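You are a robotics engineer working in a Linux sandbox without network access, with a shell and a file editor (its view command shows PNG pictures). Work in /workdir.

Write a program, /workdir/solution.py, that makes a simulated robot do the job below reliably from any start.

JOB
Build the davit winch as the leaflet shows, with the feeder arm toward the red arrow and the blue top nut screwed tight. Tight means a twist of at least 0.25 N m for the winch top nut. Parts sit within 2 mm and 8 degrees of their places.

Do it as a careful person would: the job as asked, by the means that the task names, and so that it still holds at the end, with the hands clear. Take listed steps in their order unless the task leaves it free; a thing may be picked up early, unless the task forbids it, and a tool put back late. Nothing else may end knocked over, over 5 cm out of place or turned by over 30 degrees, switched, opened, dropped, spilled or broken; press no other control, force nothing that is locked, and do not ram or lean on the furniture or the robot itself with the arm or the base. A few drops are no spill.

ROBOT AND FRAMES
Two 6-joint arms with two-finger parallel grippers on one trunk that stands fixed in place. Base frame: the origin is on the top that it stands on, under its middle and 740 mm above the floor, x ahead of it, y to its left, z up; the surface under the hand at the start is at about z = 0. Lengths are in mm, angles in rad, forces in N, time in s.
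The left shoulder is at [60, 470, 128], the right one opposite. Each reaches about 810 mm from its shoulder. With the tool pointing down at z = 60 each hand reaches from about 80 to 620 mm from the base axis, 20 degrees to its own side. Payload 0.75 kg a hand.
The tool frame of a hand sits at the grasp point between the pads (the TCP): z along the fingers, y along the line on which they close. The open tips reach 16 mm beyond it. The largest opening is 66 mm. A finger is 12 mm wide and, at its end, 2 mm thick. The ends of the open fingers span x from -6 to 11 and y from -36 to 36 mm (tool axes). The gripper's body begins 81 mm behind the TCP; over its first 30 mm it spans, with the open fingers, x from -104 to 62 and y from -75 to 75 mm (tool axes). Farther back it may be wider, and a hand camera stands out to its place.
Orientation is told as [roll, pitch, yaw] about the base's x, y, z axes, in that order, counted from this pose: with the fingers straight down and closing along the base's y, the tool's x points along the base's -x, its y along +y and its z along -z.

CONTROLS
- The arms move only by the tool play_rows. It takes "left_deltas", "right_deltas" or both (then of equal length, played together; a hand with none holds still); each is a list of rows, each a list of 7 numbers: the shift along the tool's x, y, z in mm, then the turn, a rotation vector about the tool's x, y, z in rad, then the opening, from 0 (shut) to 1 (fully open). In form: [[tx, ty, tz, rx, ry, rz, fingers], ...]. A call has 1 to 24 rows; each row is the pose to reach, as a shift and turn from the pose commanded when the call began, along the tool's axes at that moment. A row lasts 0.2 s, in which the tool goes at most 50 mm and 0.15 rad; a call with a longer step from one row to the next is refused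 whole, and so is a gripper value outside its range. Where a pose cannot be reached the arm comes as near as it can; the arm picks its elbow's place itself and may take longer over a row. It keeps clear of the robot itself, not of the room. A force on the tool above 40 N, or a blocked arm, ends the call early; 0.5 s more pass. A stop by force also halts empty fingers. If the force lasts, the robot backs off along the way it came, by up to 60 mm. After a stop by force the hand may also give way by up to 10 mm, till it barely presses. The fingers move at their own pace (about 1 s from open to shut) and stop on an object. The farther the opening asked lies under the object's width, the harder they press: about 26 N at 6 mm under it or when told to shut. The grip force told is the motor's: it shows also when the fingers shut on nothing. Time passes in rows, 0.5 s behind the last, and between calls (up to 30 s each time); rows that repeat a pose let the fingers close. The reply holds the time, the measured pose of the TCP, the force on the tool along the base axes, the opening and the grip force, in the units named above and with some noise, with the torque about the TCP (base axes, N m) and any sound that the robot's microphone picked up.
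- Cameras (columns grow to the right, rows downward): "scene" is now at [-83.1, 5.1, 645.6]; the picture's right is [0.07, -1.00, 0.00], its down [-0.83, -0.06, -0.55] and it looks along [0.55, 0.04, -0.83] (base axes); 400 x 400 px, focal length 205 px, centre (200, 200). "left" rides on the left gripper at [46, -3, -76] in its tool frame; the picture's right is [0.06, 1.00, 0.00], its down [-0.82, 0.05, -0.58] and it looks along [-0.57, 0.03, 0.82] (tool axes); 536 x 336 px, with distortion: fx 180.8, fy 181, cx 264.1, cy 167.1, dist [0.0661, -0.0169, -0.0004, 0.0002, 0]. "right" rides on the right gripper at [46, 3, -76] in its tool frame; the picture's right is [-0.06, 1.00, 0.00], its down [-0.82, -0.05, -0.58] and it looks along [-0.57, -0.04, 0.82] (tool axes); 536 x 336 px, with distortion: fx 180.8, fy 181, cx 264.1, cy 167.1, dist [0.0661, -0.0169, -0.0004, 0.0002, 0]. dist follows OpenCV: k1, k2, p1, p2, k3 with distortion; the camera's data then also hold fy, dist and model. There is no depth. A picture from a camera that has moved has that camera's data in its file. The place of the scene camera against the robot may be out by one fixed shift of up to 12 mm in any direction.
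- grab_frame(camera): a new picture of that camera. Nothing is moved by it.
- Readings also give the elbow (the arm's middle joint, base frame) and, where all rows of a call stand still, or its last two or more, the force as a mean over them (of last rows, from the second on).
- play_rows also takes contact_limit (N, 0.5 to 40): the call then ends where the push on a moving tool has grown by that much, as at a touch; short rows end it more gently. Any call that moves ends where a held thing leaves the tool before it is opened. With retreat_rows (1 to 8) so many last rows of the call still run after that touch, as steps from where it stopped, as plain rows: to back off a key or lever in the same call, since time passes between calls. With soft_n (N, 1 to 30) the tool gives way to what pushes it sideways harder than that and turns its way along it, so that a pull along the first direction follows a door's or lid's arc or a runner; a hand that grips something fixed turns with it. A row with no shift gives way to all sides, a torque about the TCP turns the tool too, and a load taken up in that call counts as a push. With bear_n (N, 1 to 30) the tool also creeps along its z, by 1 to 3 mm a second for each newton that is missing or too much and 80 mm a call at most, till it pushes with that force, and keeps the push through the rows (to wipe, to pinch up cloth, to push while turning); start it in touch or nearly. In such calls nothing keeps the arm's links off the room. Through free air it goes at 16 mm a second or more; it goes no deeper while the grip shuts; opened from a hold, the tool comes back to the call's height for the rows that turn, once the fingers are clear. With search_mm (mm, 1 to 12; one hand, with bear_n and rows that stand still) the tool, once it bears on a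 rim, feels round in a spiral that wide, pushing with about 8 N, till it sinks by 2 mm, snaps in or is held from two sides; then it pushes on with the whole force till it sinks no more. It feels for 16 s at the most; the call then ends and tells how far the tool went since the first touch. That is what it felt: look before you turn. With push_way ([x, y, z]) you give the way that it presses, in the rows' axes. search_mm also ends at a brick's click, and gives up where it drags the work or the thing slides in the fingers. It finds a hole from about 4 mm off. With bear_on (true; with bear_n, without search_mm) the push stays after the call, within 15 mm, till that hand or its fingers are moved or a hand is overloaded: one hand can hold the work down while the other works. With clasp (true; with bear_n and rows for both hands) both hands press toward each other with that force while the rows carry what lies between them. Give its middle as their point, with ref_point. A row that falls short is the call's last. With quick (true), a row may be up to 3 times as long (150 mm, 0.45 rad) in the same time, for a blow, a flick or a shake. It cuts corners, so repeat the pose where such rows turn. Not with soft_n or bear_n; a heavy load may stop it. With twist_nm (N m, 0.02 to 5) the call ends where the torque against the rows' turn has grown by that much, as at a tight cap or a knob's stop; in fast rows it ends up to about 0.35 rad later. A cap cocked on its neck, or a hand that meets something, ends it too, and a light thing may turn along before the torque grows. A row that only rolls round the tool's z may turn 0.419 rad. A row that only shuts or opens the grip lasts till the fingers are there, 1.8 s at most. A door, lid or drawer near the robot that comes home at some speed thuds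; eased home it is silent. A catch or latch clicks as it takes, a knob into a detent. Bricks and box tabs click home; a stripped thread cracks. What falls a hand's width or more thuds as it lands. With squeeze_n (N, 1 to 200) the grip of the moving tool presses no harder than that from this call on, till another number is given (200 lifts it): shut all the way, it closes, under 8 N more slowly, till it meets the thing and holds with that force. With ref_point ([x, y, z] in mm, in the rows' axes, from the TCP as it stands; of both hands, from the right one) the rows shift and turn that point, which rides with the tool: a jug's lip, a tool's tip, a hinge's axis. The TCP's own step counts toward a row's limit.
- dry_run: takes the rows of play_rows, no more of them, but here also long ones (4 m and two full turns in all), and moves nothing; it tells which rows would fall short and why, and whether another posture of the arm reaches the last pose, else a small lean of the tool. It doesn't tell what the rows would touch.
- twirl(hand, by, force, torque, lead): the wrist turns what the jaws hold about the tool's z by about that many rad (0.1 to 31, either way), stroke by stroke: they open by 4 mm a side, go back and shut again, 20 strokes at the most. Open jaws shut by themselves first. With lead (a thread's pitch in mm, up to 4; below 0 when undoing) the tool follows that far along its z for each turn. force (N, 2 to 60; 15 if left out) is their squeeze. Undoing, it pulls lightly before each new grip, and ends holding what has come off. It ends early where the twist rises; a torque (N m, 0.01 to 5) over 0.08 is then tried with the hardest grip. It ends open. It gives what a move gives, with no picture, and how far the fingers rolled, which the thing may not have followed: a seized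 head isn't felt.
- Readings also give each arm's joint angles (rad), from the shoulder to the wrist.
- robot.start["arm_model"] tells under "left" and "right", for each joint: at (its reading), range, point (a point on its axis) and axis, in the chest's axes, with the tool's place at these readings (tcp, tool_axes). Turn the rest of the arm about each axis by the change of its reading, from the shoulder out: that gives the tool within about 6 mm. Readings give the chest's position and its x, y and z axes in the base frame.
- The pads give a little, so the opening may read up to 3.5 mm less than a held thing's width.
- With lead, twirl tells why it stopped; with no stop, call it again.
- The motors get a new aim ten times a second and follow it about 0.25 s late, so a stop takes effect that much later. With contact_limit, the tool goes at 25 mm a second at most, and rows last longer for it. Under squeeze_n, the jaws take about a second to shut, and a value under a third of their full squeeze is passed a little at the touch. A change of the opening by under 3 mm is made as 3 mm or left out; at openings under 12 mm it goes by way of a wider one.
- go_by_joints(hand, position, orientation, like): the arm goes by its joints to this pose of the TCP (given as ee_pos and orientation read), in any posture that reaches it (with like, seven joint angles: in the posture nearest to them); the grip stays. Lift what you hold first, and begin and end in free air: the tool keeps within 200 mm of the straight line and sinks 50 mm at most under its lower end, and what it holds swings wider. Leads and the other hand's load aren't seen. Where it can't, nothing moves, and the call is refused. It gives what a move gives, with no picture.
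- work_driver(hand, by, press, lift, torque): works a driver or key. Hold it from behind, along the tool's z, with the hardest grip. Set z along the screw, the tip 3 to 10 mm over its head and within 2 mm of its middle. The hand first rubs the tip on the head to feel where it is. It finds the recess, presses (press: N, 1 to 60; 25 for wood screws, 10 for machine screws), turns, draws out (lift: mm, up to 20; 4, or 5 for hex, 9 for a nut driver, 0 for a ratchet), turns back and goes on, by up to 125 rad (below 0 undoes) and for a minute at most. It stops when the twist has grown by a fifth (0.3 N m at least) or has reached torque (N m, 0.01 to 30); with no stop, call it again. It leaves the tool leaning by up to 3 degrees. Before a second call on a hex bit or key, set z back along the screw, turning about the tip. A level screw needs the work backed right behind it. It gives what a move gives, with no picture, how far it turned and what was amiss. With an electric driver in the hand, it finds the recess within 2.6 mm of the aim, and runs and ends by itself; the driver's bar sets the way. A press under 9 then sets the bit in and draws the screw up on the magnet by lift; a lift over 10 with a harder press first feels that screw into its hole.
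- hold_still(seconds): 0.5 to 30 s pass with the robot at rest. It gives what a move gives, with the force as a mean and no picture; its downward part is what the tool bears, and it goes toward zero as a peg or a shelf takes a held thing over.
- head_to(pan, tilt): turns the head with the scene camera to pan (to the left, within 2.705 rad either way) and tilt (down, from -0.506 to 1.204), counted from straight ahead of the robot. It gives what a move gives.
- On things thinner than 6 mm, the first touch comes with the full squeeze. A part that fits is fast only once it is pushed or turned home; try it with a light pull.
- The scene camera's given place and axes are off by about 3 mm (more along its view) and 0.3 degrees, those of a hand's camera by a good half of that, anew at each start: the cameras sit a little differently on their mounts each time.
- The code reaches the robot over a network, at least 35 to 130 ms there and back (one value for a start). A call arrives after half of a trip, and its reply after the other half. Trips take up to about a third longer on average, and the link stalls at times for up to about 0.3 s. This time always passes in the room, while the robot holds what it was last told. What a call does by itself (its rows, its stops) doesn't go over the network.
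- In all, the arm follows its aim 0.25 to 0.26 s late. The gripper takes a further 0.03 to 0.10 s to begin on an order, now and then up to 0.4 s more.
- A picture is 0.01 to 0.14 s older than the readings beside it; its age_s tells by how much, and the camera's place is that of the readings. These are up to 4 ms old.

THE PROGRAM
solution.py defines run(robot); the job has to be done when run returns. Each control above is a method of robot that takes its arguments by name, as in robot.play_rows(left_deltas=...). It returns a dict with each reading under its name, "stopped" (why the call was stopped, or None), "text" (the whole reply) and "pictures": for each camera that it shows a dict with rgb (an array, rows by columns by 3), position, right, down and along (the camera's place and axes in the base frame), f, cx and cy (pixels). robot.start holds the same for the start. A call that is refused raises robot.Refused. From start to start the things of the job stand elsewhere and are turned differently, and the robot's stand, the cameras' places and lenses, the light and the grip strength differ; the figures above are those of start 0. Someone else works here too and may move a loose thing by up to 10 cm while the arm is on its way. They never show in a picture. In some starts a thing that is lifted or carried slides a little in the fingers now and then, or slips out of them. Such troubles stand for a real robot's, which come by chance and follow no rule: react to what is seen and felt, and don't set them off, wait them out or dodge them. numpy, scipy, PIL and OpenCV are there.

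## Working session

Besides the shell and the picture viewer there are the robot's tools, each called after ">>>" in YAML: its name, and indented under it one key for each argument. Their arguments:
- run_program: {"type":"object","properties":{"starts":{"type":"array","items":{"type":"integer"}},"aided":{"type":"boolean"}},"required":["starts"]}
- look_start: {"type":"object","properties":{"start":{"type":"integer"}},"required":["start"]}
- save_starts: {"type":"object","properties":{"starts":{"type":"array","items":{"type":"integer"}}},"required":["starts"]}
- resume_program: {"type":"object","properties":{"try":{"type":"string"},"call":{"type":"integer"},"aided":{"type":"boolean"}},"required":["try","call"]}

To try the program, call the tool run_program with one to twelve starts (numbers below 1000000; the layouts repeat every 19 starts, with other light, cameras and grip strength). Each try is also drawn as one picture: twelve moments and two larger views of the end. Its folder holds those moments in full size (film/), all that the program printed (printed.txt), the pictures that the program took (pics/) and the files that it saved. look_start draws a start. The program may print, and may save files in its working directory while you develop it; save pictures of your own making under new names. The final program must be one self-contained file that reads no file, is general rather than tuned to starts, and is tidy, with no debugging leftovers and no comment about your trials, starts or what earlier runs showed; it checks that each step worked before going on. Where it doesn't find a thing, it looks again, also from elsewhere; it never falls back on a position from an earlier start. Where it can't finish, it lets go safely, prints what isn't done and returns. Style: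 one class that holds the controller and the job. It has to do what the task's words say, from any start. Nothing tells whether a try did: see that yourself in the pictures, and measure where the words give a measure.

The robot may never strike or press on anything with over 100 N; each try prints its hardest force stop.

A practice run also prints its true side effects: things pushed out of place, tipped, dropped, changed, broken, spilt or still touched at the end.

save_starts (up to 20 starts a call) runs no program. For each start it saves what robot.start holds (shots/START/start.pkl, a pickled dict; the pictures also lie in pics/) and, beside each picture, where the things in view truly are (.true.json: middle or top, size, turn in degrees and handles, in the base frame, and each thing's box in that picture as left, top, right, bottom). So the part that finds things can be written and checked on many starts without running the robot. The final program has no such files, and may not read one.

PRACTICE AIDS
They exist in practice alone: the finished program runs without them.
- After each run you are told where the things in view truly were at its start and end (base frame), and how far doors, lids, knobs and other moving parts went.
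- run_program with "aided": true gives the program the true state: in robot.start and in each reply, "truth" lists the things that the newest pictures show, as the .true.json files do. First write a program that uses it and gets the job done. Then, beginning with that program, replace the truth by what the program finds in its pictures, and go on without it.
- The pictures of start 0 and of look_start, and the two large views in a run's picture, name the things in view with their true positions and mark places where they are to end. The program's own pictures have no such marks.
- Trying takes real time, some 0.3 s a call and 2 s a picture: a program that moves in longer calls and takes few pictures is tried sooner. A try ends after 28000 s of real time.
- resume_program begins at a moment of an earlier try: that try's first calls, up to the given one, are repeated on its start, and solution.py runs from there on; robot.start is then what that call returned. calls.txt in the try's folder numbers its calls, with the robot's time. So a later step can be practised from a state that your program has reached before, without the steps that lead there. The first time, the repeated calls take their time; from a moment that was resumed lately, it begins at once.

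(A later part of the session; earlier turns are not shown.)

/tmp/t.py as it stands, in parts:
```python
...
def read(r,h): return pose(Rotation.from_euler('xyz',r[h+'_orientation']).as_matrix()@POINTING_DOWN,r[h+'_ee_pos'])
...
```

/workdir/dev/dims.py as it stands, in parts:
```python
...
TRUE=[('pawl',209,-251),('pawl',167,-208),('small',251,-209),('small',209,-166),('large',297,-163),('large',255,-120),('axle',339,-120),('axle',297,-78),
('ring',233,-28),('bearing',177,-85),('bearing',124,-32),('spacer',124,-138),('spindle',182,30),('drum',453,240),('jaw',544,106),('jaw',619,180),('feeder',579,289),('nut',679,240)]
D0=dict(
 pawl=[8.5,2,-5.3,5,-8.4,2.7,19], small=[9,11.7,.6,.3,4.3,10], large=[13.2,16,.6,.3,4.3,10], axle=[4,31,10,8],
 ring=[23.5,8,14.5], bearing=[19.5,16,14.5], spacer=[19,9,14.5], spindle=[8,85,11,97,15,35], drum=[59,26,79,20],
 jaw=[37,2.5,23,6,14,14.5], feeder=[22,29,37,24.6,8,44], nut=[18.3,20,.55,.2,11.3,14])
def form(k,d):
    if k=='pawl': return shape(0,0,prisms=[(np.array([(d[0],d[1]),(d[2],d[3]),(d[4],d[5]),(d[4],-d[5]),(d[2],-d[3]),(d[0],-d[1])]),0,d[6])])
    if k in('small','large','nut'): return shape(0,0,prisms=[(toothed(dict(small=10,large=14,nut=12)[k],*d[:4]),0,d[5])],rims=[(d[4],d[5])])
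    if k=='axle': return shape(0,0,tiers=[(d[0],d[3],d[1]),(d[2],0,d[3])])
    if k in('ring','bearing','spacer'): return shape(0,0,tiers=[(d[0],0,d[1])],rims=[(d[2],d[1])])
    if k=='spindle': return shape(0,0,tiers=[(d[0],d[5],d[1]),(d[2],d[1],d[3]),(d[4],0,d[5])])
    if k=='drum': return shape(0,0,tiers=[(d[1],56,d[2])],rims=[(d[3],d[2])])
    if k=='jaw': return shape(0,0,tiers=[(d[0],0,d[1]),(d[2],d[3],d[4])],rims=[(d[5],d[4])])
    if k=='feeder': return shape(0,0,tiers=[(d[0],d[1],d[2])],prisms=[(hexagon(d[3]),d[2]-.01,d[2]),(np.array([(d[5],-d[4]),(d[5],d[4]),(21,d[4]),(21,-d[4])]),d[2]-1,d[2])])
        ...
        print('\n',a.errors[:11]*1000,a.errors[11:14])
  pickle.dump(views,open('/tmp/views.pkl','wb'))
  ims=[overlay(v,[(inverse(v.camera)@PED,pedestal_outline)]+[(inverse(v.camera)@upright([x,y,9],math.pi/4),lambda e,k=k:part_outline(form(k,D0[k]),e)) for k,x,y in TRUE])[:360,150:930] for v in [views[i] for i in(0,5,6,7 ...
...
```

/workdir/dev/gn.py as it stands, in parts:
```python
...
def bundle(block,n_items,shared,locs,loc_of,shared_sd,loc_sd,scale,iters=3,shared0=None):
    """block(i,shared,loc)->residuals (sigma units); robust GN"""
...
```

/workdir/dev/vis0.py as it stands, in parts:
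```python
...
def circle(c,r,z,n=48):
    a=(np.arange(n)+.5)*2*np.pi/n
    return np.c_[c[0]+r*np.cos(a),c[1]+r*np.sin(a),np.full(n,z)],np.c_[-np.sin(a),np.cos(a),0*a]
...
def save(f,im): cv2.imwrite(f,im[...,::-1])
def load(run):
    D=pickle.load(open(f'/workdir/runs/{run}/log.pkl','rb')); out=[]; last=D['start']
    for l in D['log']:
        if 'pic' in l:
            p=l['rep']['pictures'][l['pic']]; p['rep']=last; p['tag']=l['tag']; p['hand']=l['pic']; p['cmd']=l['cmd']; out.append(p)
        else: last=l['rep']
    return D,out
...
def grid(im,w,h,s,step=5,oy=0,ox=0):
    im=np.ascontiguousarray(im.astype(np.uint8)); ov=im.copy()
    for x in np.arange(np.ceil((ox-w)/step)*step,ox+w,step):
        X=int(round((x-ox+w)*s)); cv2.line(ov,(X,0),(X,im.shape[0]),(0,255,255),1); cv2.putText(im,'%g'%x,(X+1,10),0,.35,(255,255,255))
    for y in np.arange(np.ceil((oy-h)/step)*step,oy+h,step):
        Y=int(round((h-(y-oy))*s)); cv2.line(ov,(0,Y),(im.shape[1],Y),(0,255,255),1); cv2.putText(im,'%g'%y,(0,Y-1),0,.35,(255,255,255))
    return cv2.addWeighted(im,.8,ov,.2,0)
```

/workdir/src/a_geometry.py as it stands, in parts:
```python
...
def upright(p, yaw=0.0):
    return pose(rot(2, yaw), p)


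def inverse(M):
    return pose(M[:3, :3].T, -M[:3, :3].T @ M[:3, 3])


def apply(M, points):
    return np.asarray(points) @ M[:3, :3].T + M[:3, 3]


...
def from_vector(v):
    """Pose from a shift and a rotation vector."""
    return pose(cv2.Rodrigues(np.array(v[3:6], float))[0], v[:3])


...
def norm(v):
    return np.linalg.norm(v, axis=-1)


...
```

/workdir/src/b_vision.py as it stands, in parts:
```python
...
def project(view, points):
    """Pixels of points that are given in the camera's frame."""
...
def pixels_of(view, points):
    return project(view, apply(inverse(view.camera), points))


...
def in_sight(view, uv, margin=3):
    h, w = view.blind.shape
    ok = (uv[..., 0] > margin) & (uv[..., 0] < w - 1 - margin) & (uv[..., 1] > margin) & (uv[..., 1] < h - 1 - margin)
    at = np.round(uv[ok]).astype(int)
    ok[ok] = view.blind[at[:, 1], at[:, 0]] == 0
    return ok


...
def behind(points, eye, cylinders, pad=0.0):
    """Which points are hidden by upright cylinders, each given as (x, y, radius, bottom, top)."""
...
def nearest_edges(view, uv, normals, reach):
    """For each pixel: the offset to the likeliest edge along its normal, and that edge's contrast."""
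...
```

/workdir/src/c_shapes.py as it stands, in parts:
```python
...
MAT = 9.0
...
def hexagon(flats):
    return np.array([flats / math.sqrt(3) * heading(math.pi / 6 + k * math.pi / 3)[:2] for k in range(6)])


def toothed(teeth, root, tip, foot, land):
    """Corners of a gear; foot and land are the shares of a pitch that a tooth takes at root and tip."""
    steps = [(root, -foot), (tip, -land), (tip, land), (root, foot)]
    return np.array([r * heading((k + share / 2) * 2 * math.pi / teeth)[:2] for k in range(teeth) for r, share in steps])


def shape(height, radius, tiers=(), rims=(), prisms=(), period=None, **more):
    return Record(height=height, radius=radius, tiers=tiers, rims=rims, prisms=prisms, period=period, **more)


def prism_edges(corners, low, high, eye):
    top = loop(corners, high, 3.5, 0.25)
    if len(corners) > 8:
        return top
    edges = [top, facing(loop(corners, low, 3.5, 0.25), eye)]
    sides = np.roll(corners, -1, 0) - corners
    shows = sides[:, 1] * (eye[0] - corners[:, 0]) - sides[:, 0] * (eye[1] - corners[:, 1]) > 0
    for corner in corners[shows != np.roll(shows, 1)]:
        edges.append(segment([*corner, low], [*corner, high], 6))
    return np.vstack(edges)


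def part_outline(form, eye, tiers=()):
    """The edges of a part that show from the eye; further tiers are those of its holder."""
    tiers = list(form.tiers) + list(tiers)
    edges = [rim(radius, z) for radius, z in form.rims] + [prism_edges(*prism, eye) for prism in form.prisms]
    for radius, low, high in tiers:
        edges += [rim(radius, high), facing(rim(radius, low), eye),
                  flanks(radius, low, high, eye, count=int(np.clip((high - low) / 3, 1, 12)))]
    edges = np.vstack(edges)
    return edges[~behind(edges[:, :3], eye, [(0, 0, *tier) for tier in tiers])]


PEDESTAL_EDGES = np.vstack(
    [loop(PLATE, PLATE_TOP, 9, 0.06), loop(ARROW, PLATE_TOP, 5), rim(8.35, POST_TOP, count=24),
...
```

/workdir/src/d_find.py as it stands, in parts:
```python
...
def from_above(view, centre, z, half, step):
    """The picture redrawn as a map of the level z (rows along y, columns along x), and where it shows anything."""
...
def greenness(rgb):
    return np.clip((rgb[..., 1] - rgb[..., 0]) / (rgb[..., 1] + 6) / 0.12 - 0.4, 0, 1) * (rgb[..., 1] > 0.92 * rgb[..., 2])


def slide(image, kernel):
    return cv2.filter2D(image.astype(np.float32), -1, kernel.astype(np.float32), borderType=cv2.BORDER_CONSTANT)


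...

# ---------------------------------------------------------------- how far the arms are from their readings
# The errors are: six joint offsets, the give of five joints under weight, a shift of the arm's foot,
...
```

View /tmp/m1.png

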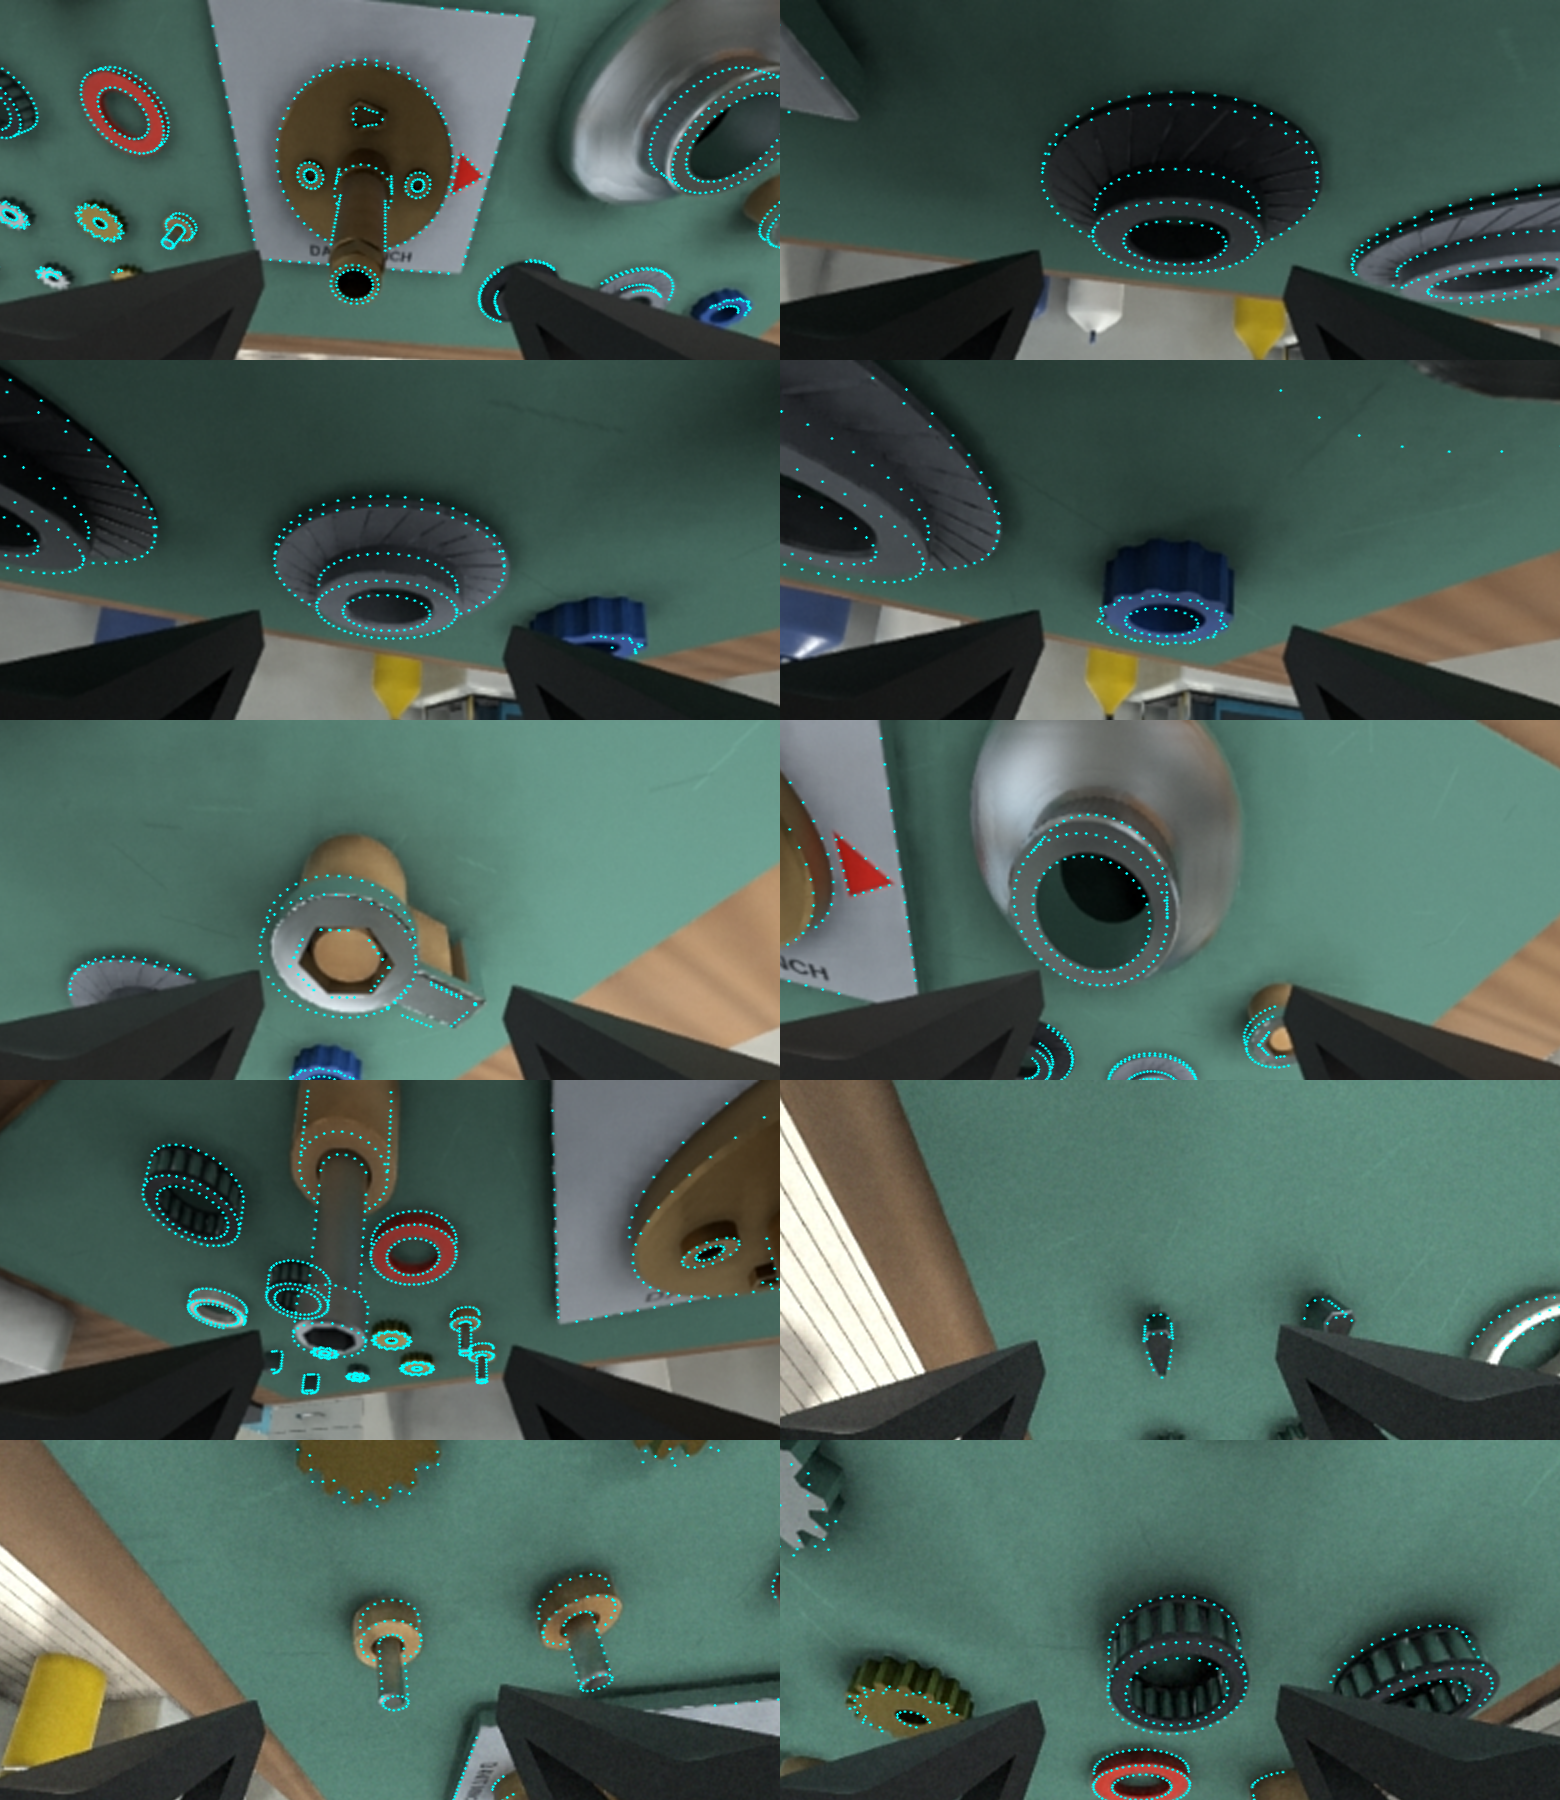

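```bash
cd /workdir; cat > dev/dims2.py <<'E'
from dims import *
views=pickle.load(open('/tmp/views.pkl','rb'))
for v in views: v.soft=cv2.GaussianBlur(v.rgb.astype(np.float32),(0,0),.6)
D0['feeder']=[21,29,37,24.6,8,44]; D0['spindle']=[8,85,11,97,16,39]; D0['drum']=[59,27,79,20.3]; D0['axle']=[4,31,10.5,7]; D0['jaw']=[37,2,23,6,14,14.5]
TRUE[16]=('feeder',580.5,290.5)
out={}; ims=[]
def fixed(k,d,eye,d0):
    # same visibility and sampling as at d0
    import c_shapes as C
    return part_outline(form(k,d),eye)
for k in (sys.argv[1:] or D0):
    pos=np.array([t[1:] for t in TRUE if t[0]==k],float); nd=len(D0[k]); sh=np.r_[D0[k],pos.ravel(),0.]; sh0=sh.copy()
    items=[]
    for vi,v in enumerate(views):
        for j,p in enumerate(pos):
            c=apply(inverse(v.camera),np.r_[p,9+(D0[k][2] if k in('drum','feeder') else 60 if k=='spindle' else 8)])
            if c[2]>0 and norm(c)<(260 if k in('drum','spindle','feeder') else 190) and in_sight(v,project(v,c[None]),10)[0] and not(k=='jaw' and 'start5' in v.tag[0]): items.append((vi,j))
    used=sorted({i[0] for i in items}); L=np.zeros((len(used),6)); lo=[used.index(i[0]) for i in items]
    for reach in(5,3,2,2):
        obs=[]
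        for (vi,j),l in zip(items,lo):
            v=views[vi]; M=inverse(v.camera@from_vector(L[l]))@upright([*sh[nd+2*j:nd+2*j+2],9],math.pi/4+sh[-1]); eye=inverse(M)[:3,3]
            e=part_outline(form(k,sh[:nd]),eye); dE=[]
            for q in range(nd):
                d=sh[:nd].copy(); d[q]+=1e-6; e2=part_outline(form(k,d),eye); dE.append((e2-e)[:,:3]/1e-6 if e2.shape==e.shape else 0*e[:,:3])
            P=apply(M,e[:,:3]); uv=project(v,P); ok=in_sight(v,uv)&(P[:,2]>15); e=e[ok];P=P[ok];uv=uv[ok]; dE=np.array(dE)[:,ok]
            al=project(v,P+.2*e[:,3:]@M[:3,:3].T)-uv; n=np.c_[-al[:,1],al[:,0]]/norm(al)[:,None]
            o,c=nearest_edges(v,uv,n,reach); obs.append((e[:,:3],dE,sh[:nd].copy(),uv+o[:,None]*n,n,np.clip((c-.04)/.2,0,1)))
        def block(i,s,x,draw=False):
            vi,j=items[i]; v=views[vi]; e,dE,d0,t,n,w=obs[i]
            M=inverse(v.camera@from_vector(x))@upright([*s[nd+2*j:nd+2*j+2],9],math.pi/4+s[-1])
            uv=project(v,apply(M,e+np.tensordot(s[:nd]-d0,dE,1)))
            return uv if draw else ((uv-t)*n).sum(1)*w/.5
        sh,L,R,sd=gn.bundle(block,len(items),sh,L,lo,np.r_[np.where(np.array(D0[k])<1,.2,2),np.full(pos.size,.5),.2 if k in('small','large','nut') else 1e-3],[.4,.4,.4,.002,.002,.002],max(1,reach/2),2,sh0)
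    print(k,len(items),sh[:nd],sh[nd:],'res',round(np.median(abs(np.concatenate(R)))*.5,2),'cam',L.std(0)*[1,1,1,57,57,57])
    i=int(np.argmax([np.ptp(o[3],axis=0).min() for o in obs])); uv=block(i,sh,L[lo[i]],True); c=((uv.min(0)+uv.max(0))/2); h=np.ptp(uv,axis=0).max()/2+6; s=195/h
    A=np.array([[s,0,195-s*c[0]],[0,s,195-s*c[1]]]); im=cv2.warpAffine((255*(views[items[i][0]].rgb/255)**.7).astype(np.uint8),A,(390,390),flags=cv2.INTER_CUBIC)
    for u in uv@A[:,:2].T+A[:,2]: cv2.circle(im,tuple(np.round(u).astype(int).tolist()),1,(0,255,255),-1)
    ims.append(im[::-1,::-1])
while len(ims)%4: ims.append(ims[0]*0)
vis0.save('/tmp/m1.png',np.vstack([np.hstack(ims[i:i+4]) for i in range(0,len(ims),4)]))
E
time python3 dev/dims2.py
```

```text
pawl 15 [ 8.8   1.44 -5.55  4.93 -8.35  1.99 18.97] [ 209.4  -251.67  166.63 -209.14   -0.  ] res 0.22 cam [0.52 0.34 0.34 0.06 0.09 0.03]
small 13 [ 9.71 11.03  0.61  0.32  4.16 10.28] [ 251.37 -209.33  208.47 -166.69   -0.04] res 0.26 cam [0.29 0.33 0.15 0.06 0.07 0.01]
large 14 [15.03 15.71  0.61  0.3   4.13 10.14] [ 297.4  -163.08  254.9  -120.56    0.01] res 0.41 cam [0.11 0.3  0.27 0.07 0.03 0.04]
axle 13 [ 4.12 30.01 11.    9.13] [ 340.12 -120.61  297.3   -77.98    0.  ] res 0.19 cam [0.17 0.33 0.31 0.08 0.05 0.02]
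ring 7 [23.52  7.18 14.31] [232.97 -28.38   0.  ] res 0.22 cam [0.08 0.14 0.16 0.02 0.02 0.02]
bearing 9 [19.64 15.24 14.35] [176.7  -85.48 123.25 -32.04   0.  ] res 0.25 cam [0.29 0.36 0.22 0.08 0.07 0.06]
spacer 3 [20.38  0.17 15.33] [ 124.82 -136.3     0.  ] res 0.17 cam [0.16 0.25 0.5  0.05 0.03 0.01]
spindle 12 [ 8.02 85.3  10.75 96.74 17.92 34.59] [181.66  30.22   0.  ] res 0.18 cam [0.11 0.2  0.23 0.04 0.05 0.02]
drum 10 [59.   27.98 78.85 19.93] [452.91 241.25   0.  ] res 0.09 cam [0.09 0.14 0.14 0.02 0.01 0.02]
jaw 12 [37.02  1.75 23.91  4.68 13.   14.81] [544.8  107.1  619.73 180.87  -0.  ] res 0.24 cam [0.85 0.52 0.23 0.09 0.11 0.12]
feeder 12 [20.83 29.78 38.04 24.01  7.4  45.64] [579.93 290.76   0.  ] res 0.2 cam [0.35 0.9  0.23 0.16 0.07 0.04]
nut 3 [18.11 18.82  0.54  0.18 11.76 13.75] [679.24 240.75  -0.01] res 0.16 cam [0.59 0.56 0.25 0.07 0.09 0.01]
real	0m16.236s
user	0m15.916s
sys	0m0.504s
```

View /tmp/m1.png

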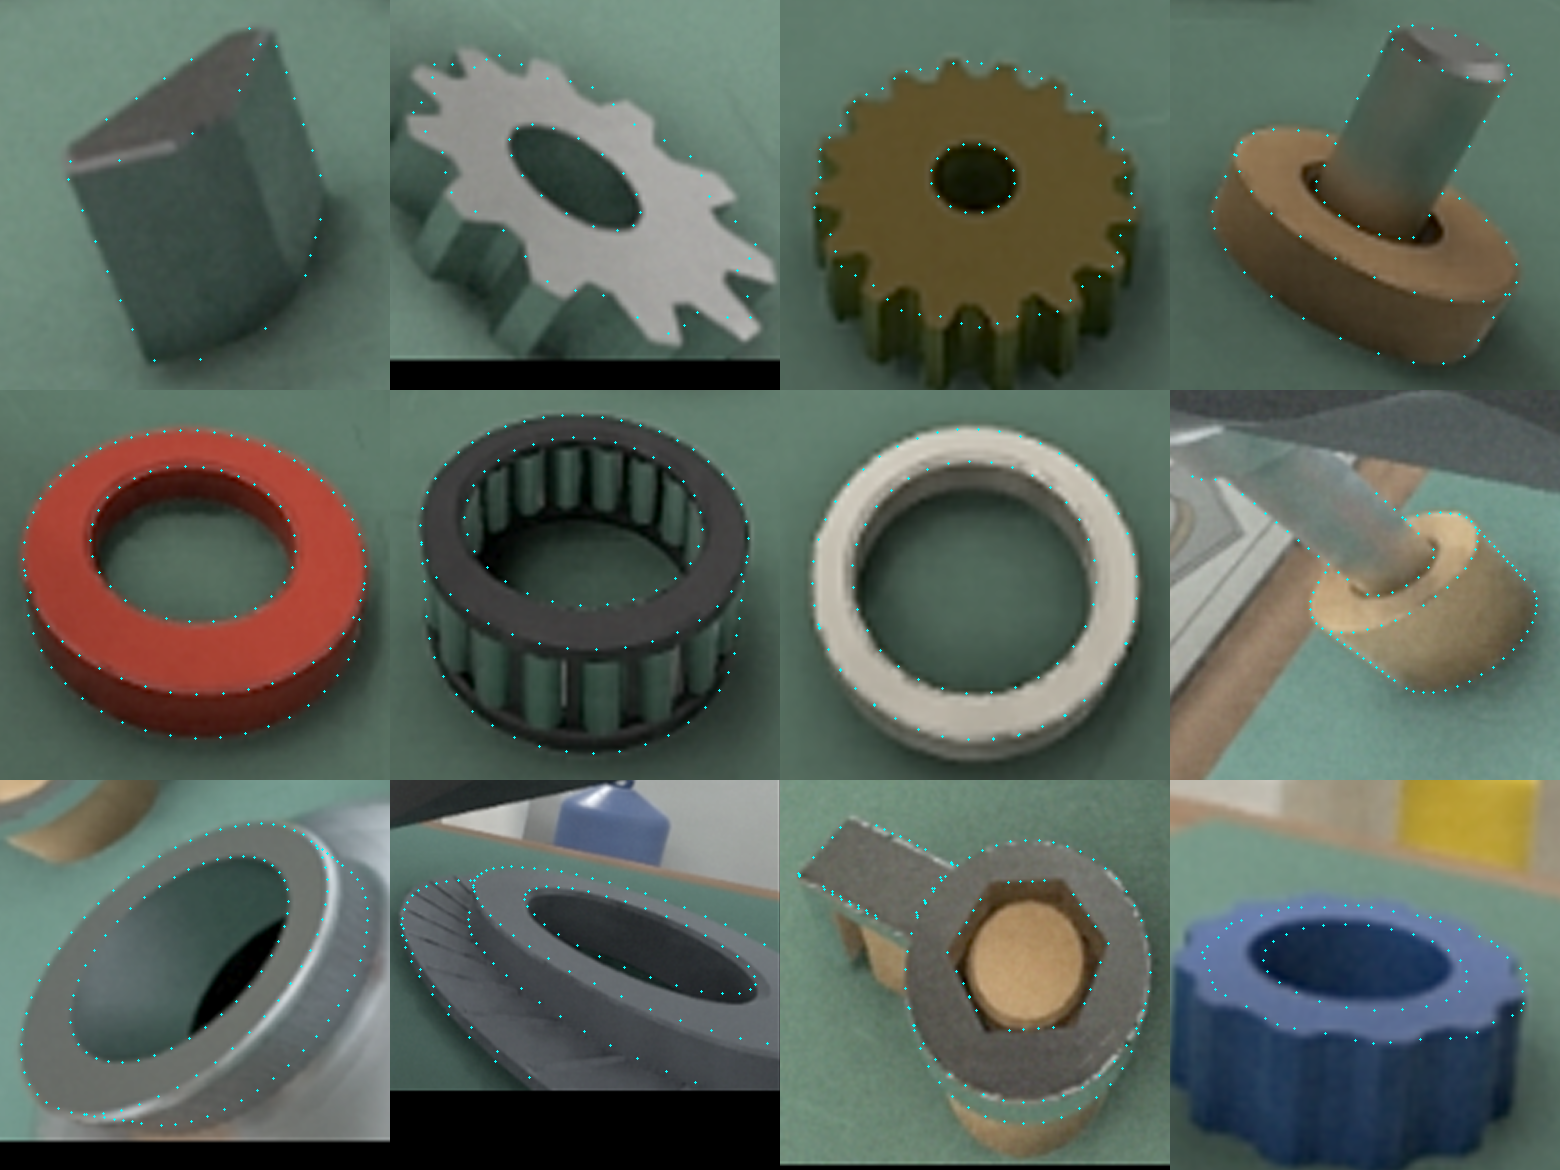

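```bash
cd /workdir; cat > dev/t3.py <<'E'
from dims import *
views=pickle.load(open('/tmp/views.pkl','rb'))
def rect(v,c,z,h,S=390):
    v.soft=v.rgb.astype(np.float32); t=np.linspace(-h,h,S); X,Y=np.meshgrid(t,-t)
    P=apply(upright([*c,z],math.pi/4),np.stack([X,Y,0*X],-1)); uv=pixels_of(v,P).astype(np.float32)
    im=cv2.remap(v.rgb,uv,None,cv2.INTER_CUBIC); return vis0.grid(255*(im/255)**.7,h,h,S/2/h,5)
ims=[]
for c,z,h in[((251.3,-209.3),19,14),((208.5,-166.7),19,14),((297.4,-163.1),19,18),((255,-120.6),19,18),((679.2,240.7),23,23),((209.4,-251.7),28,12),((123.5,-138),18,22),((580,290.8),47,48)]:
    def sc(v):
        P=np.r_[c,z]; e=v.camera[:3,3]-P; uv=pixels_of(v,P+np.array([[h,0,0],[-h,0,0],[0,h,0],[0,-h,0]])*.7)
        return in_sight(v,uv).all()*e[2]/norm(e)**2*(e[2]/norm(e))
    v=max(views,key=sc); ims.append(rect(v,c,z,h))
vis0.save('/tmp/m1.png',np.vstack([np.hstack(ims[i:i+4]) for i in range(0,len(ims),4)]))
E
python3 dev/t3.py
```

```text
(no output)
```

View /tmp/m1.png

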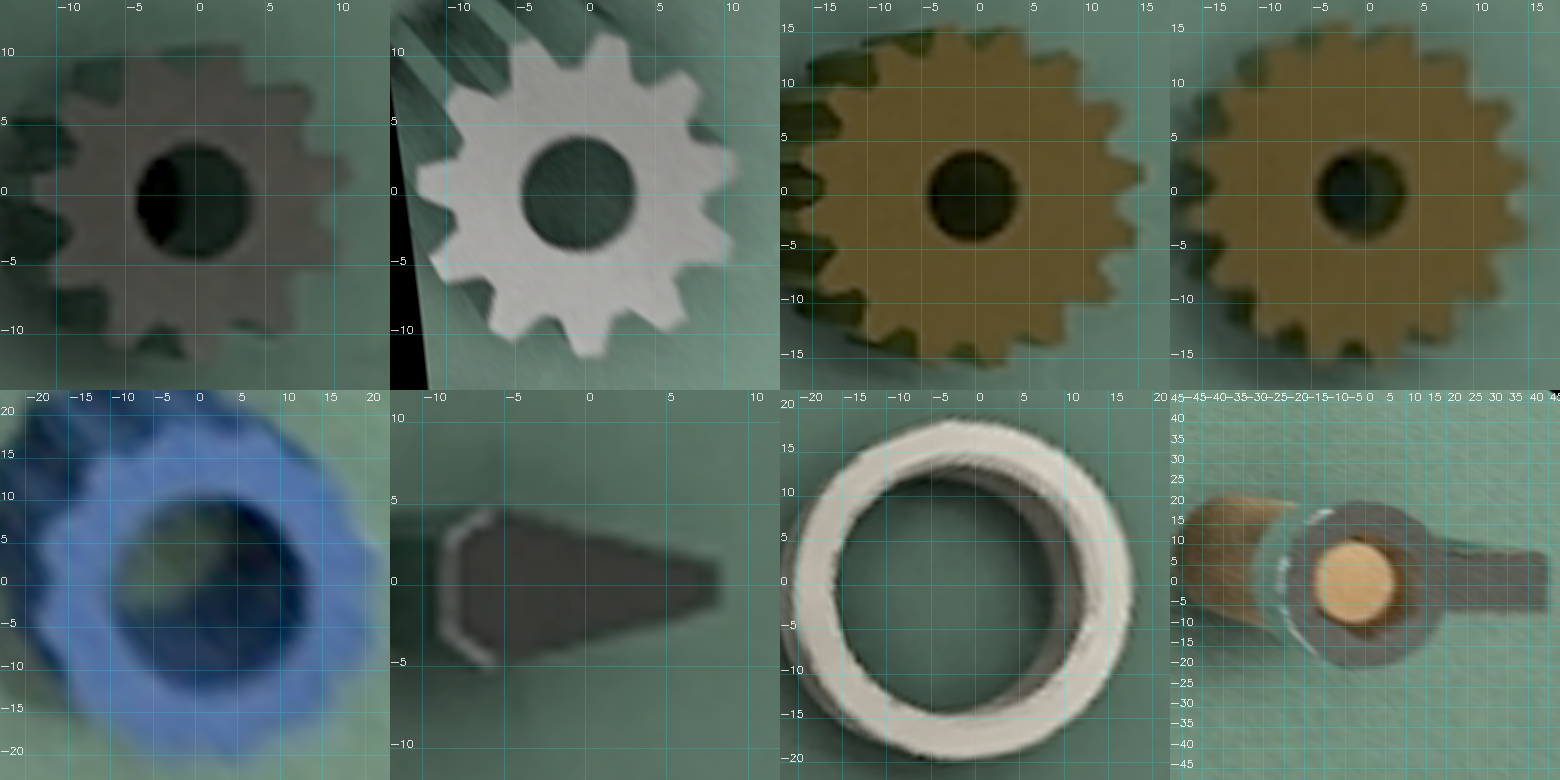

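```bash
cd /workdir; python3 - <<'E'
s=open('dev/dims.py').read().replace("small=10,large=14,nut=12","small=11,large=16,nut=12")
open('dev/dims.py','w').write(s)
s=open('dev/dims2.py').read()
s=s.replace("out={};","D0.update(small=[8.8,11.7,.65,.28,4.15,10],large=[13.2,16,.65,.28,4.15,10],nut=[18,20,.7,.2,11.3,14],pawl=[8.5,1.6,-5.6,5,-8.5,2.8,19],spindle=[8,85,11,97,18,35],jaw=[37,2,24,5.5,14,14.5],feeder=[21,29,37,24.6,7.5,44],axle=[4,31,11,9.5],drum=[59,28,79,20]); HI=dict(small=5,large=5,nut=5,pawl=6,axle=1,ring=1,bearing=1,spacer=1,spindle=3,drum=2,jaw=4,feeder=2)\nout={};")
s=s.replace("pos.ravel(),0.]","pos.ravel(),0.,dict(small=.17,large=.12,nut=.16).get(k,0.)]").replace("[*sh[nd+2*j:nd+2*j+2],9]","[*sh[nd+2*j:nd+2*j+2],9+sh[-2]]").replace("[*s[nd+2*j:nd+2*j+2],9]","[*s[nd+2*j:nd+2*j+2],9+s[-2]]")
s=s.replace("np.where(np.array(D0[k])<1,.2,2),np.full(pos.size,.5),","np.where(np.arange(nd)==HI[k],.15,np.where(np.array(D0[k])<1,.2,1)),np.full(pos.size,.5),.4,").replace("for reach in(5,3,2,2)","for reach in(4,3,2,2,2)").replace("[.4,.4,.4,.002,.002,.002]","[.7,.7,.7,.002,.002,.002]")
open('dev/dims2.py','w').write(s)
E
python3 dev/dims2.py
```

```text
pawl 15 [ 8.59  1.44 -5.77  4.91 -8.48  2.03 18.96] [ 209.4  -251.44  166.7  -208.97    0.27   -0.  ] res 0.21 cam [0.67 0.44 0.44 0.03 0.04 0.03]
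small 13 [ 9.11 11.64  0.68  0.32  4.17 10.01] [ 251.53 -209.27  208.71 -166.58    0.1     0.21] res 0.11 cam [0.57 0.47 0.28 0.03 0.04 0.01]
large 14 [13.63 16.15  0.69  0.32  4.14 10.  ] [ 297.51 -163.11  254.79 -120.4    -0.01    0.14] res 0.12 cam [0.17 0.44 0.31 0.03 0.03 0.03]
axle 13 [ 4.12 30.37 11.02  9.32] [ 340.23 -120.49  297.27  -77.72   -0.28   -0.  ] res 0.2 cam [0.26 0.44 0.41 0.04 0.03 0.02]
ring 7 [23.54  7.35 14.35] [233.08 -28.13  -0.22   0.  ] res 0.22 cam [0.09 0.21 0.31 0.01 0.01 0.02]
bearing 9 [19.67 15.47 14.39] [177.04 -85.19 123.39 -31.62  -0.16   0.  ] res 0.23 cam [0.28 0.66 0.39 0.04 0.03 0.06]
spacer 3 [19.02  8.86 14.36] [ 123.59 -138.51   -0.24    0.  ] res 0.16 cam [0.06 0.24 0.45 0.01 0.   0.  ]
spindle 12 [ 8.1  85.55 10.78 96.95 17.92 34.55] [181.68  30.23  -0.29  -0.  ] res 0.17 cam [0.17 0.18 0.35 0.03 0.04 0.04]
drum 10 [59.   27.98 79.   19.92] [452.92 241.1   -0.07  -0.  ] res 0.08 cam [0.12 0.21 0.18 0.01 0.01 0.01]
jaw 12 [37.03  1.86 24.    4.89 13.25 14.93] [544.74 106.69 619.64 180.84   0.03  -0.  ] res 0.23 cam [1.12 0.72 0.41 0.06 0.05 0.11]
feeder 12 [20.88 28.79 37.08 24.08  7.39 45.75] [580.11 290.65   0.55   0.  ] res 0.19 cam [0.44 1.17 0.4  0.08 0.05 0.04]
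nut 3 [18.68 20.12  0.75  0.28 11.69 13.99] [679.15 240.77  -0.06   0.18] res 0.11 cam [1.49 0.92 0.51 0.05 0.08 0.  ]
```

View /tmp/m1.png

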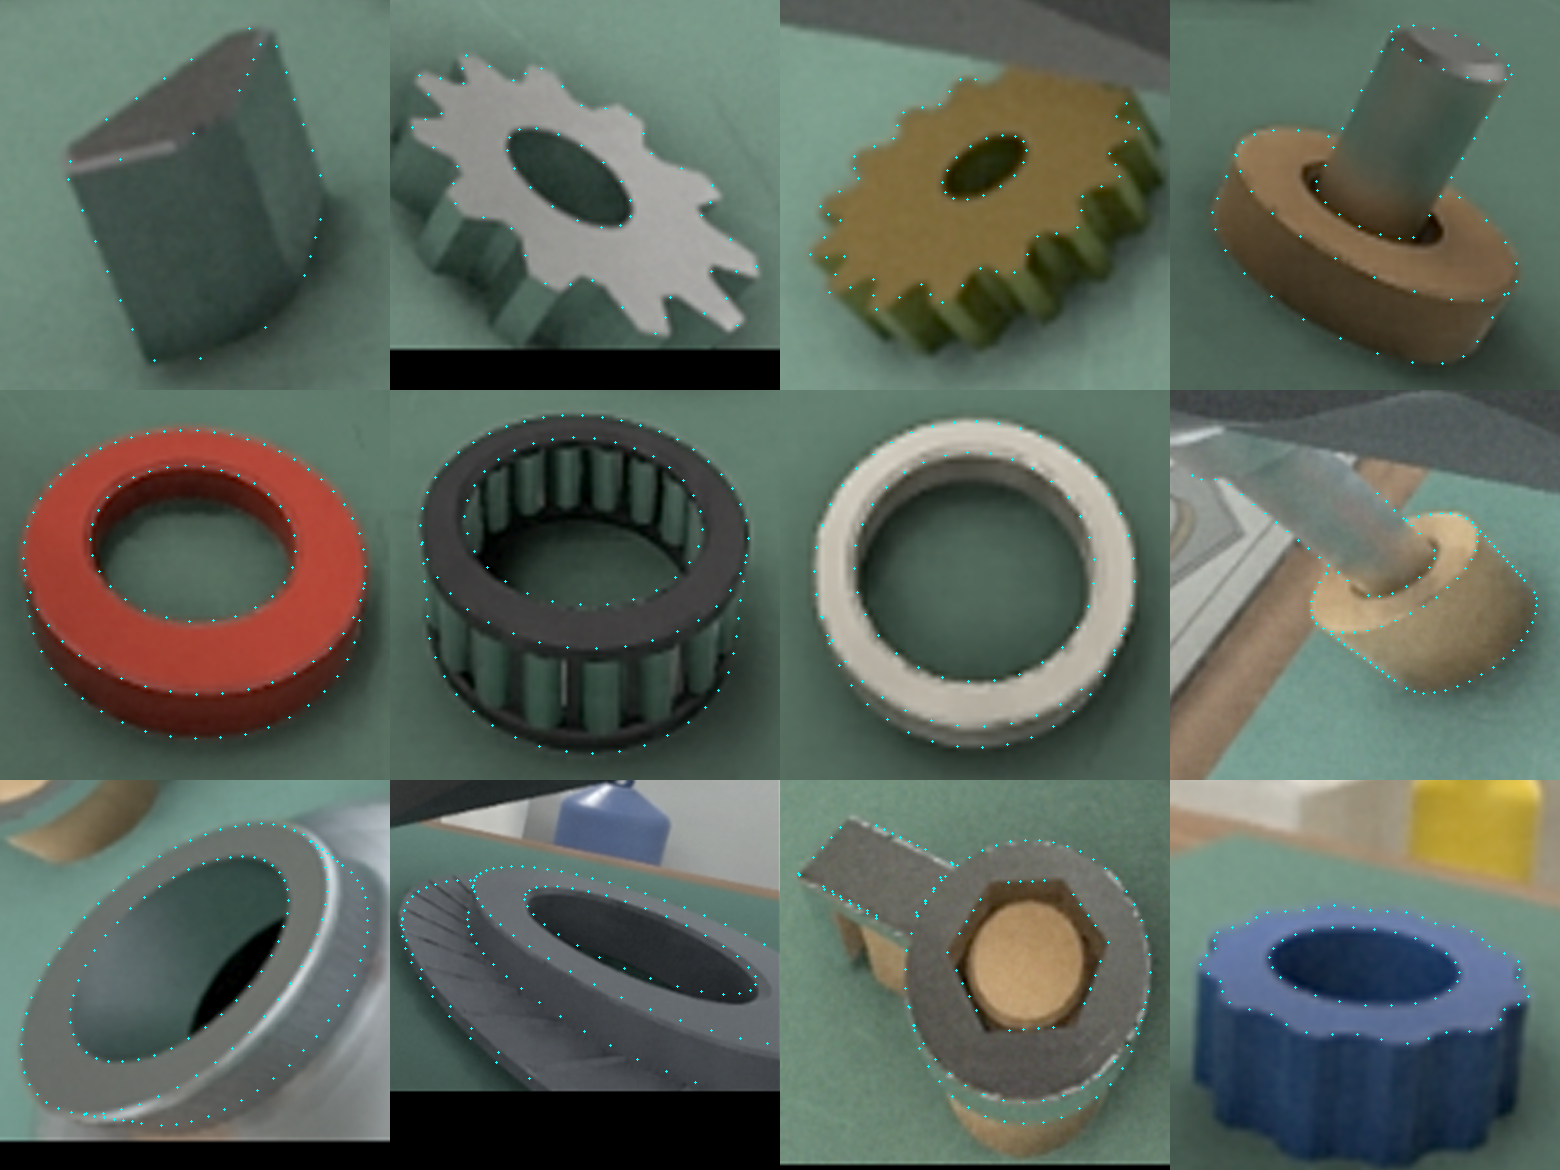

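```bash
cd /workdir; python3 - <<'E'
s=open('src/c_shapes.py').read()
a=s.index("def shape(height"); b=s.index("def prism_edges")
s=s[:a]+'''def shape(height, radius, face, colour, tiers=(), rims=(), prisms=(), period=0.0, holder=(), rests=MAT, **more):
    """face is the ring (level, inner and outer radius) by whose colour the part is told; period is the turn after
    which it looks the same; rests is the level at which it lies in the kit."""
    return Record(height=height, radius=radius, face=face, colour=np.array(colour), tiers=list(tiers), rims=list(rims),
                  prisms=list(prisms), period=period, holder=list(holder), rests=rests, **more)


TURN = 2 * math.pi
PAWL = np.array([(8.6, 1.45), (-5.75, 4.9), (-8.5, 2.4), (-8.5, -2.4), (-5.75, -4.9), (8.6, -1.45)])
FEEDER_ARM = np.array([(45.5, -7.4), (45.5, 7.4), (21, 7.4), (21, -7.4)])
JAW = dict(tiers=[(37, 0, 1.9), (24, 4.9, 13.4)], rims=[(14.9, 13.4)])
SHAPES = {
    'pawl': shape(19, 9, (19, 0, 3), (0, 0, 0), prisms=[(PAWL, 0, 19)], period=TURN),
    'axle': shape(30.6, 4, (9.3, 7, 10), (0, 0, 0), tiers=[(4.05, 0, 30.4)], holder=[(11, 0, 9.3)]),
    'large gear': shape(10, 16.1, (10, 5.5, 12.5), (0, 0, 0), rims=[(4.15, 10)], period=TURN / 16,
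                        prisms=[(toothed(16, 13.6, 16.15, 0.69, 0.32), 0, 10)]),
    'small gear': shape(10, 11.6, (10, 5.2, 8.5), (0, 0, 0), rims=[(4.15, 10)], period=TURN / 11,
                        prisms=[(toothed(11, 9.1, 11.65, 0.68, 0.32), 0, 10)]),
    'thrust ring': shape(7.6, 23.5, (7.4, 16, 22), (0, 0, 0), tiers=[(23.5, 0, 7.4)], rims=[(14.35, 7.4)]),
    'bearing': shape(15.6, 19.6, (15.5, 15.5, 18.5), (0, 0, 0), tiers=[(19.65, 0, 15.5)], rims=[(14.35, 15.5)]),
    'spacer': shape(9, 19, (8.9, 15.5, 18), (0, 0, 0), tiers=[(19, 0, 8.9)], rims=[(14.35, 8.9)]),
    'drum': shape(79, 59, (79, 21.5, 26.5), (0, 0, 0), tiers=[(28, 58, 79)], rims=[(19.92, 79)]),
    'black jaw': shape(13.6, 37, (13.4, 16.5, 22.5), (0, 0, 0), **JAW),
    'grey jaw': shape(13.6, 37, (13.4, 16.5, 22.5), (0, 0, 0), **JAW),
    'feeder arm': shape(8.3, 21, (8.3, 15, 19.5), (0, 0, 0), tiers=[(20.9, 0, 8.3)], period=TURN, rests=38.2,
                        prisms=[(hexagon(24.1), 8.3, 8.3), (FEEDER_ARM, 8.3, 8.3)], holder=[(18, -29, 0)]),
    'spindle': shape(97, 10.8, (34.5, 11, 16.5), (0, 0, 0), tiers=[(8.05, 0, 85.5), (10.8, 85.5, 97)],
                     holder=[(17.9, 0, 34.5)]),
    'top nut': shape(14, 20, (14, 13, 17.5), (0, 0, 0), rims=[(11.6, 14)], period=TURN / 12,
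                     prisms=[(toothed(12, 18.6, 20.1, 0.75, 0.28), 0, 14)]),
}


'''+s[b:]
s=s.replace("    if len(corners) > 8:\n","    if len(corners) > 8 or low == high:\n")
s=s.replace('''    edges = np.vstack(edges)
    return edges[~behind(edges[:, :3], eye, [(0, 0, *tier) for tier in tiers])]''','''    edges = np.vstack(edges)
    hidden = behind(edges[:, :3], eye, [(0, 0, *tier) for tier in tiers])
    for radius, low, high in tiers:
        hidden |= (norm(edges[:, :2]) < radius - 1) & (edges[:, 2] > low - 0.1) & (edges[:, 2] < high - 0.1)
    return edges[~hidden]''')
open('src/c_shapes.py','w').write(s)
s=open('src/d_find.py').read()
a=s.index("# ---------------------------------------------------------------- how far")
s=s[:a]+'''def colour_code(rgb):
    """Brightness, red over green and blue over green, as logarithms."""
    r, g, b = np.moveaxis(np.log(rgb + 8), -1, 0)
    return np.stack([(r + g + b) / 3, r - g, b - g], -1)


def spot_part(view, form, centre, half, level, most=3):
    """Poses at which the face of such a part matches the picture best, each with its match."""
    step = 0.7 if form.radius < 18 and half < 60 else 1.0
    z, inner, outer = form.face
    edges = part_outline(form, np.array([0.0, 0.0, 1e4]), form.holder)
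    edges = edges[(abs(edges[:, 2] - z) < 0.3) & (edges[:, 5] == 0)]
    size = int(norm(edges[:, :2]).max() / step) + 2
    chart = from_above(view, centre, level + z, half + size * step, step)
    mat = chart.shown & (greenness(chart.rgb) > 0.9)
    if mat.sum() < 200:
        return []
    code = colour_code(chart.rgb)
    slope = cv2.Sobel(code, -1, 1, 0, scale=0.25 / step) + 1j * cv2.Sobel(code, -1, 0, 1, scale=0.25 / step)
    field = (slope ** 2 * (1, 3, 3)).sum(-1) * chart.shown
    field = cv2.GaussianBlur(np.dstack([field.real, field.imag]) / (abs(field) + 0.012)[..., None], (0, 0), 0.7)
    radius = np.hypot(*np.mgrid[-size:size + 1, -size:size + 1]) * step
    face = (radius >= inner) & (radius <= outer)
    share = slide(chart.shown, face) / face.sum()
    ground = np.median(code[mat], 0)
    colour = slide((code - ground) * chart.shown[..., None], face) / (face.sum() * np.maximum(share, 0.05))[..., None]
    misfit = norm(np.maximum(0, abs(colour - form.colour[0]) - form.colour[1]) * (2, 4, 4))
    best, turn = np.full(share.shape, -1.0), np.zeros(share.shape)
    count = max(1, round(form.period / 0.2)) if form.period in (0, TURN) else 4
    for yaw in np.arange(count) * form.period / count:
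        R = rot(2, yaw)[:2, :2]
        at, way = np.round(edges[:, :2] @ R.T / step).astype(int) + size, edges[:, 3:5] @ R.T
        kernel = np.zeros(face.shape, complex)
        np.add.at(kernel, (at[:, 1], at[:, 0]), -(way[:, 0] + 1j * way[:, 1]) ** 2 / len(edges))
        match = slide(field[..., 0], kernel.real) + slide(field[..., 1], kernel.imag)
        turn[match > best], best = yaw, np.maximum(best, match)
    best = np.where((share > 0.6) & (norm(chart.places[..., :2] - centre[:2]) < half), best - misfit, -1)
    found = []
    while len(found) < most and best.max() > 0.15:
        at = np.unravel_index(best.argmax(), best.shape)
        found.append(Record(place=upright([*chart.places[at][:2], level], turn[at]), match=best[at], colour=colour[at]))
        best[norm(chart.places - chart.places[at]) < outer + 5] = -1
    return found


'''+s[a:]
open('src/d_find.py','w').write(s)
E
cat > dev/t4.py <<'E'
from off import *
views=pickle.load(open('/tmp/views.pkl','rb'))
for v in views: v.soft=cv2.GaussianBlur(v.rgb.astype(np.float32),(0,0),.6)
TRUE=[('pawl',209.4,-251.4),('pawl',166.7,-209),('small gear',251.5,-209.3),('small gear',208.7,-166.6),('large gear',297.5,-163),('large gear',254.8,-120.4),('axle',340.2,-120.5),('axle',297.3,-77.7),
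('thrust ring',233,-28),('bearing',177,-85),('bearing',123.4,-31.6),('spacer',123.6,-138.5),('spindle',181.7,30.2),('drum',453,241),('black jaw',544.7,106.7),('grey jaw',619.6,180.8),('feeder arm',580,290.6),('top nut',679.2,240.8)]
if __name__=='__main__':
  for k,f in SHAPES.items():
    f.colour=np.array([[0,0,0],[9,9,9.]]); R=[]
    for n,x,y in TRUE:
        if n!=k: continue
        for v in views:
            c=apply(inverse(v.camera),np.array([x,y,f.rests+f.face[0]]))
            if c[2]>0 and norm(c)<330 and in_sight(v,project(v,c[None]),10)[0] and not('jaw' in k and 'start5' in v.tag[0]):
                r=spot_part(v,f,np.array([x,y]),4,f.rests,1)
                if r: R.append([r[0].match,*r[0].colour,norm(c)])
                else: R.append([0,*[np.nan]*3,norm(c)])
    R=np.array(R); g=R[R[:,0]>.2]
    print('%-12s'%k,len(R),len(g),'match',np.percentile(R[:,0],[10,50,90]),'near',np.percentile(R[R[:,4]<200,0],[0,50]),'col',*[np.percentile(g[:,j],[0,5,50,95,100]) for j in(1,2,3)])
E
time python3 dev/t4.py
```

```text
pawl         14 14 match [0.69 0.87 0.9 ] near [0.56 0.87] col [-0.78 -0.69 -0.41  0.02  0.05] [0.26 0.26 0.27 0.29 0.3 ] [0.06 0.06 0.09 0.13 0.14]
axle         50 50 match [0.42 0.68 0.76] near [0.41 0.72] col [-0.22 -0.05  0.06  0.18  0.2 ] [0.37 0.39 0.46 0.52 0.54] [-0.24 -0.22 -0.17 -0.12 -0.09]
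large gear   42 40 match [0.31 0.4  0.46] near [0.39 0.42] col [-0.72 -0.61 -0.39  0.39  0.44] [0.37 0.38 0.47 0.52 0.54] [-0.56 -0.55 -0.49 -0.26 -0.19]
small gear   24 23 match [0.36 0.58 0.71] near [0.   0.57] col [-0.3  -0.24 -0.09  0.6   0.66] [0.2  0.24 0.29 0.32 0.33] [0.03 0.04 0.06 0.11 0.14]
thrust ring  31 31 match [0.91 0.94 0.96] near [0.63 0.93] col [-0.14 -0.12 -0.03  0.07  0.08] [1.17 1.2  1.3  1.4  1.46] [-0.09 -0.08 -0.04 -0.    0.01]
bearing      28 27 match [0.29 0.71 0.85] near [0.54 0.84] col [-0.47 -0.44 -0.23  0.1   0.18] [0.11 0.14 0.24 0.29 0.31] [0.04 0.05 0.11 0.14 0.16]
spacer       8 8 match [0.66 0.94 0.95] near [0.94 0.94] col [0.66 0.66 0.85 0.9  0.91] [0.29 0.29 0.32 0.34 0.35] [0.06 0.06 0.08 0.1  0.1 ]
drum         20 20 match [0.6  0.79 0.82] near [0.74 0.78] col [-0.34 -0.34 -0.18  0.44  0.46] [0.18 0.22 0.27 0.3  0.31] [0.02 0.04 0.05 0.09 0.09]
black jaw    15 14 match [0.39 0.66 0.77] near [0.56 0.75] col [-0.49 -0.39 -0.25 -0.09 -0.09] [0.2  0.22 0.25 0.28 0.29] [0.1  0.11 0.13 0.15 0.15]
grey jaw     16 16 match [0.47 0.63 0.72] near [0.47 0.63] col [-0.06  0.01  0.19  0.6   0.6 ] [0.22 0.23 0.27 0.28 0.29] [0.12 0.12 0.15 0.16 0.16]
feeder arm   18 17 match [0.4  0.69 0.76] near [0.17 0.7 ] col [-0.41 -0.38 -0.16  0.75  0.77] [0.25 0.26 0.29 0.31 0.32] [0.04 0.05 0.07 0.15 0.15]
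spindle      17 16 match [0.39 0.49 0.65] near [0.   0.62] col [0.01 0.06 0.17 0.3  0.33] [0.45 0.46 0.48 0.51 0.51] [-0.2  -0.19 -0.18 -0.15 -0.14]
top nut      23 21 match [0.37 0.76 0.79] near [0.36 0.78] col [-0.18 -0.17 -0.08 -0.02  0.03] [-0.12 -0.11 -0.01  0.08  0.1 ] [0.42 0.48 0.56 0.64 0.65]
real	0m10.096s
user	0m9.721s
sys	0m0.509s
```

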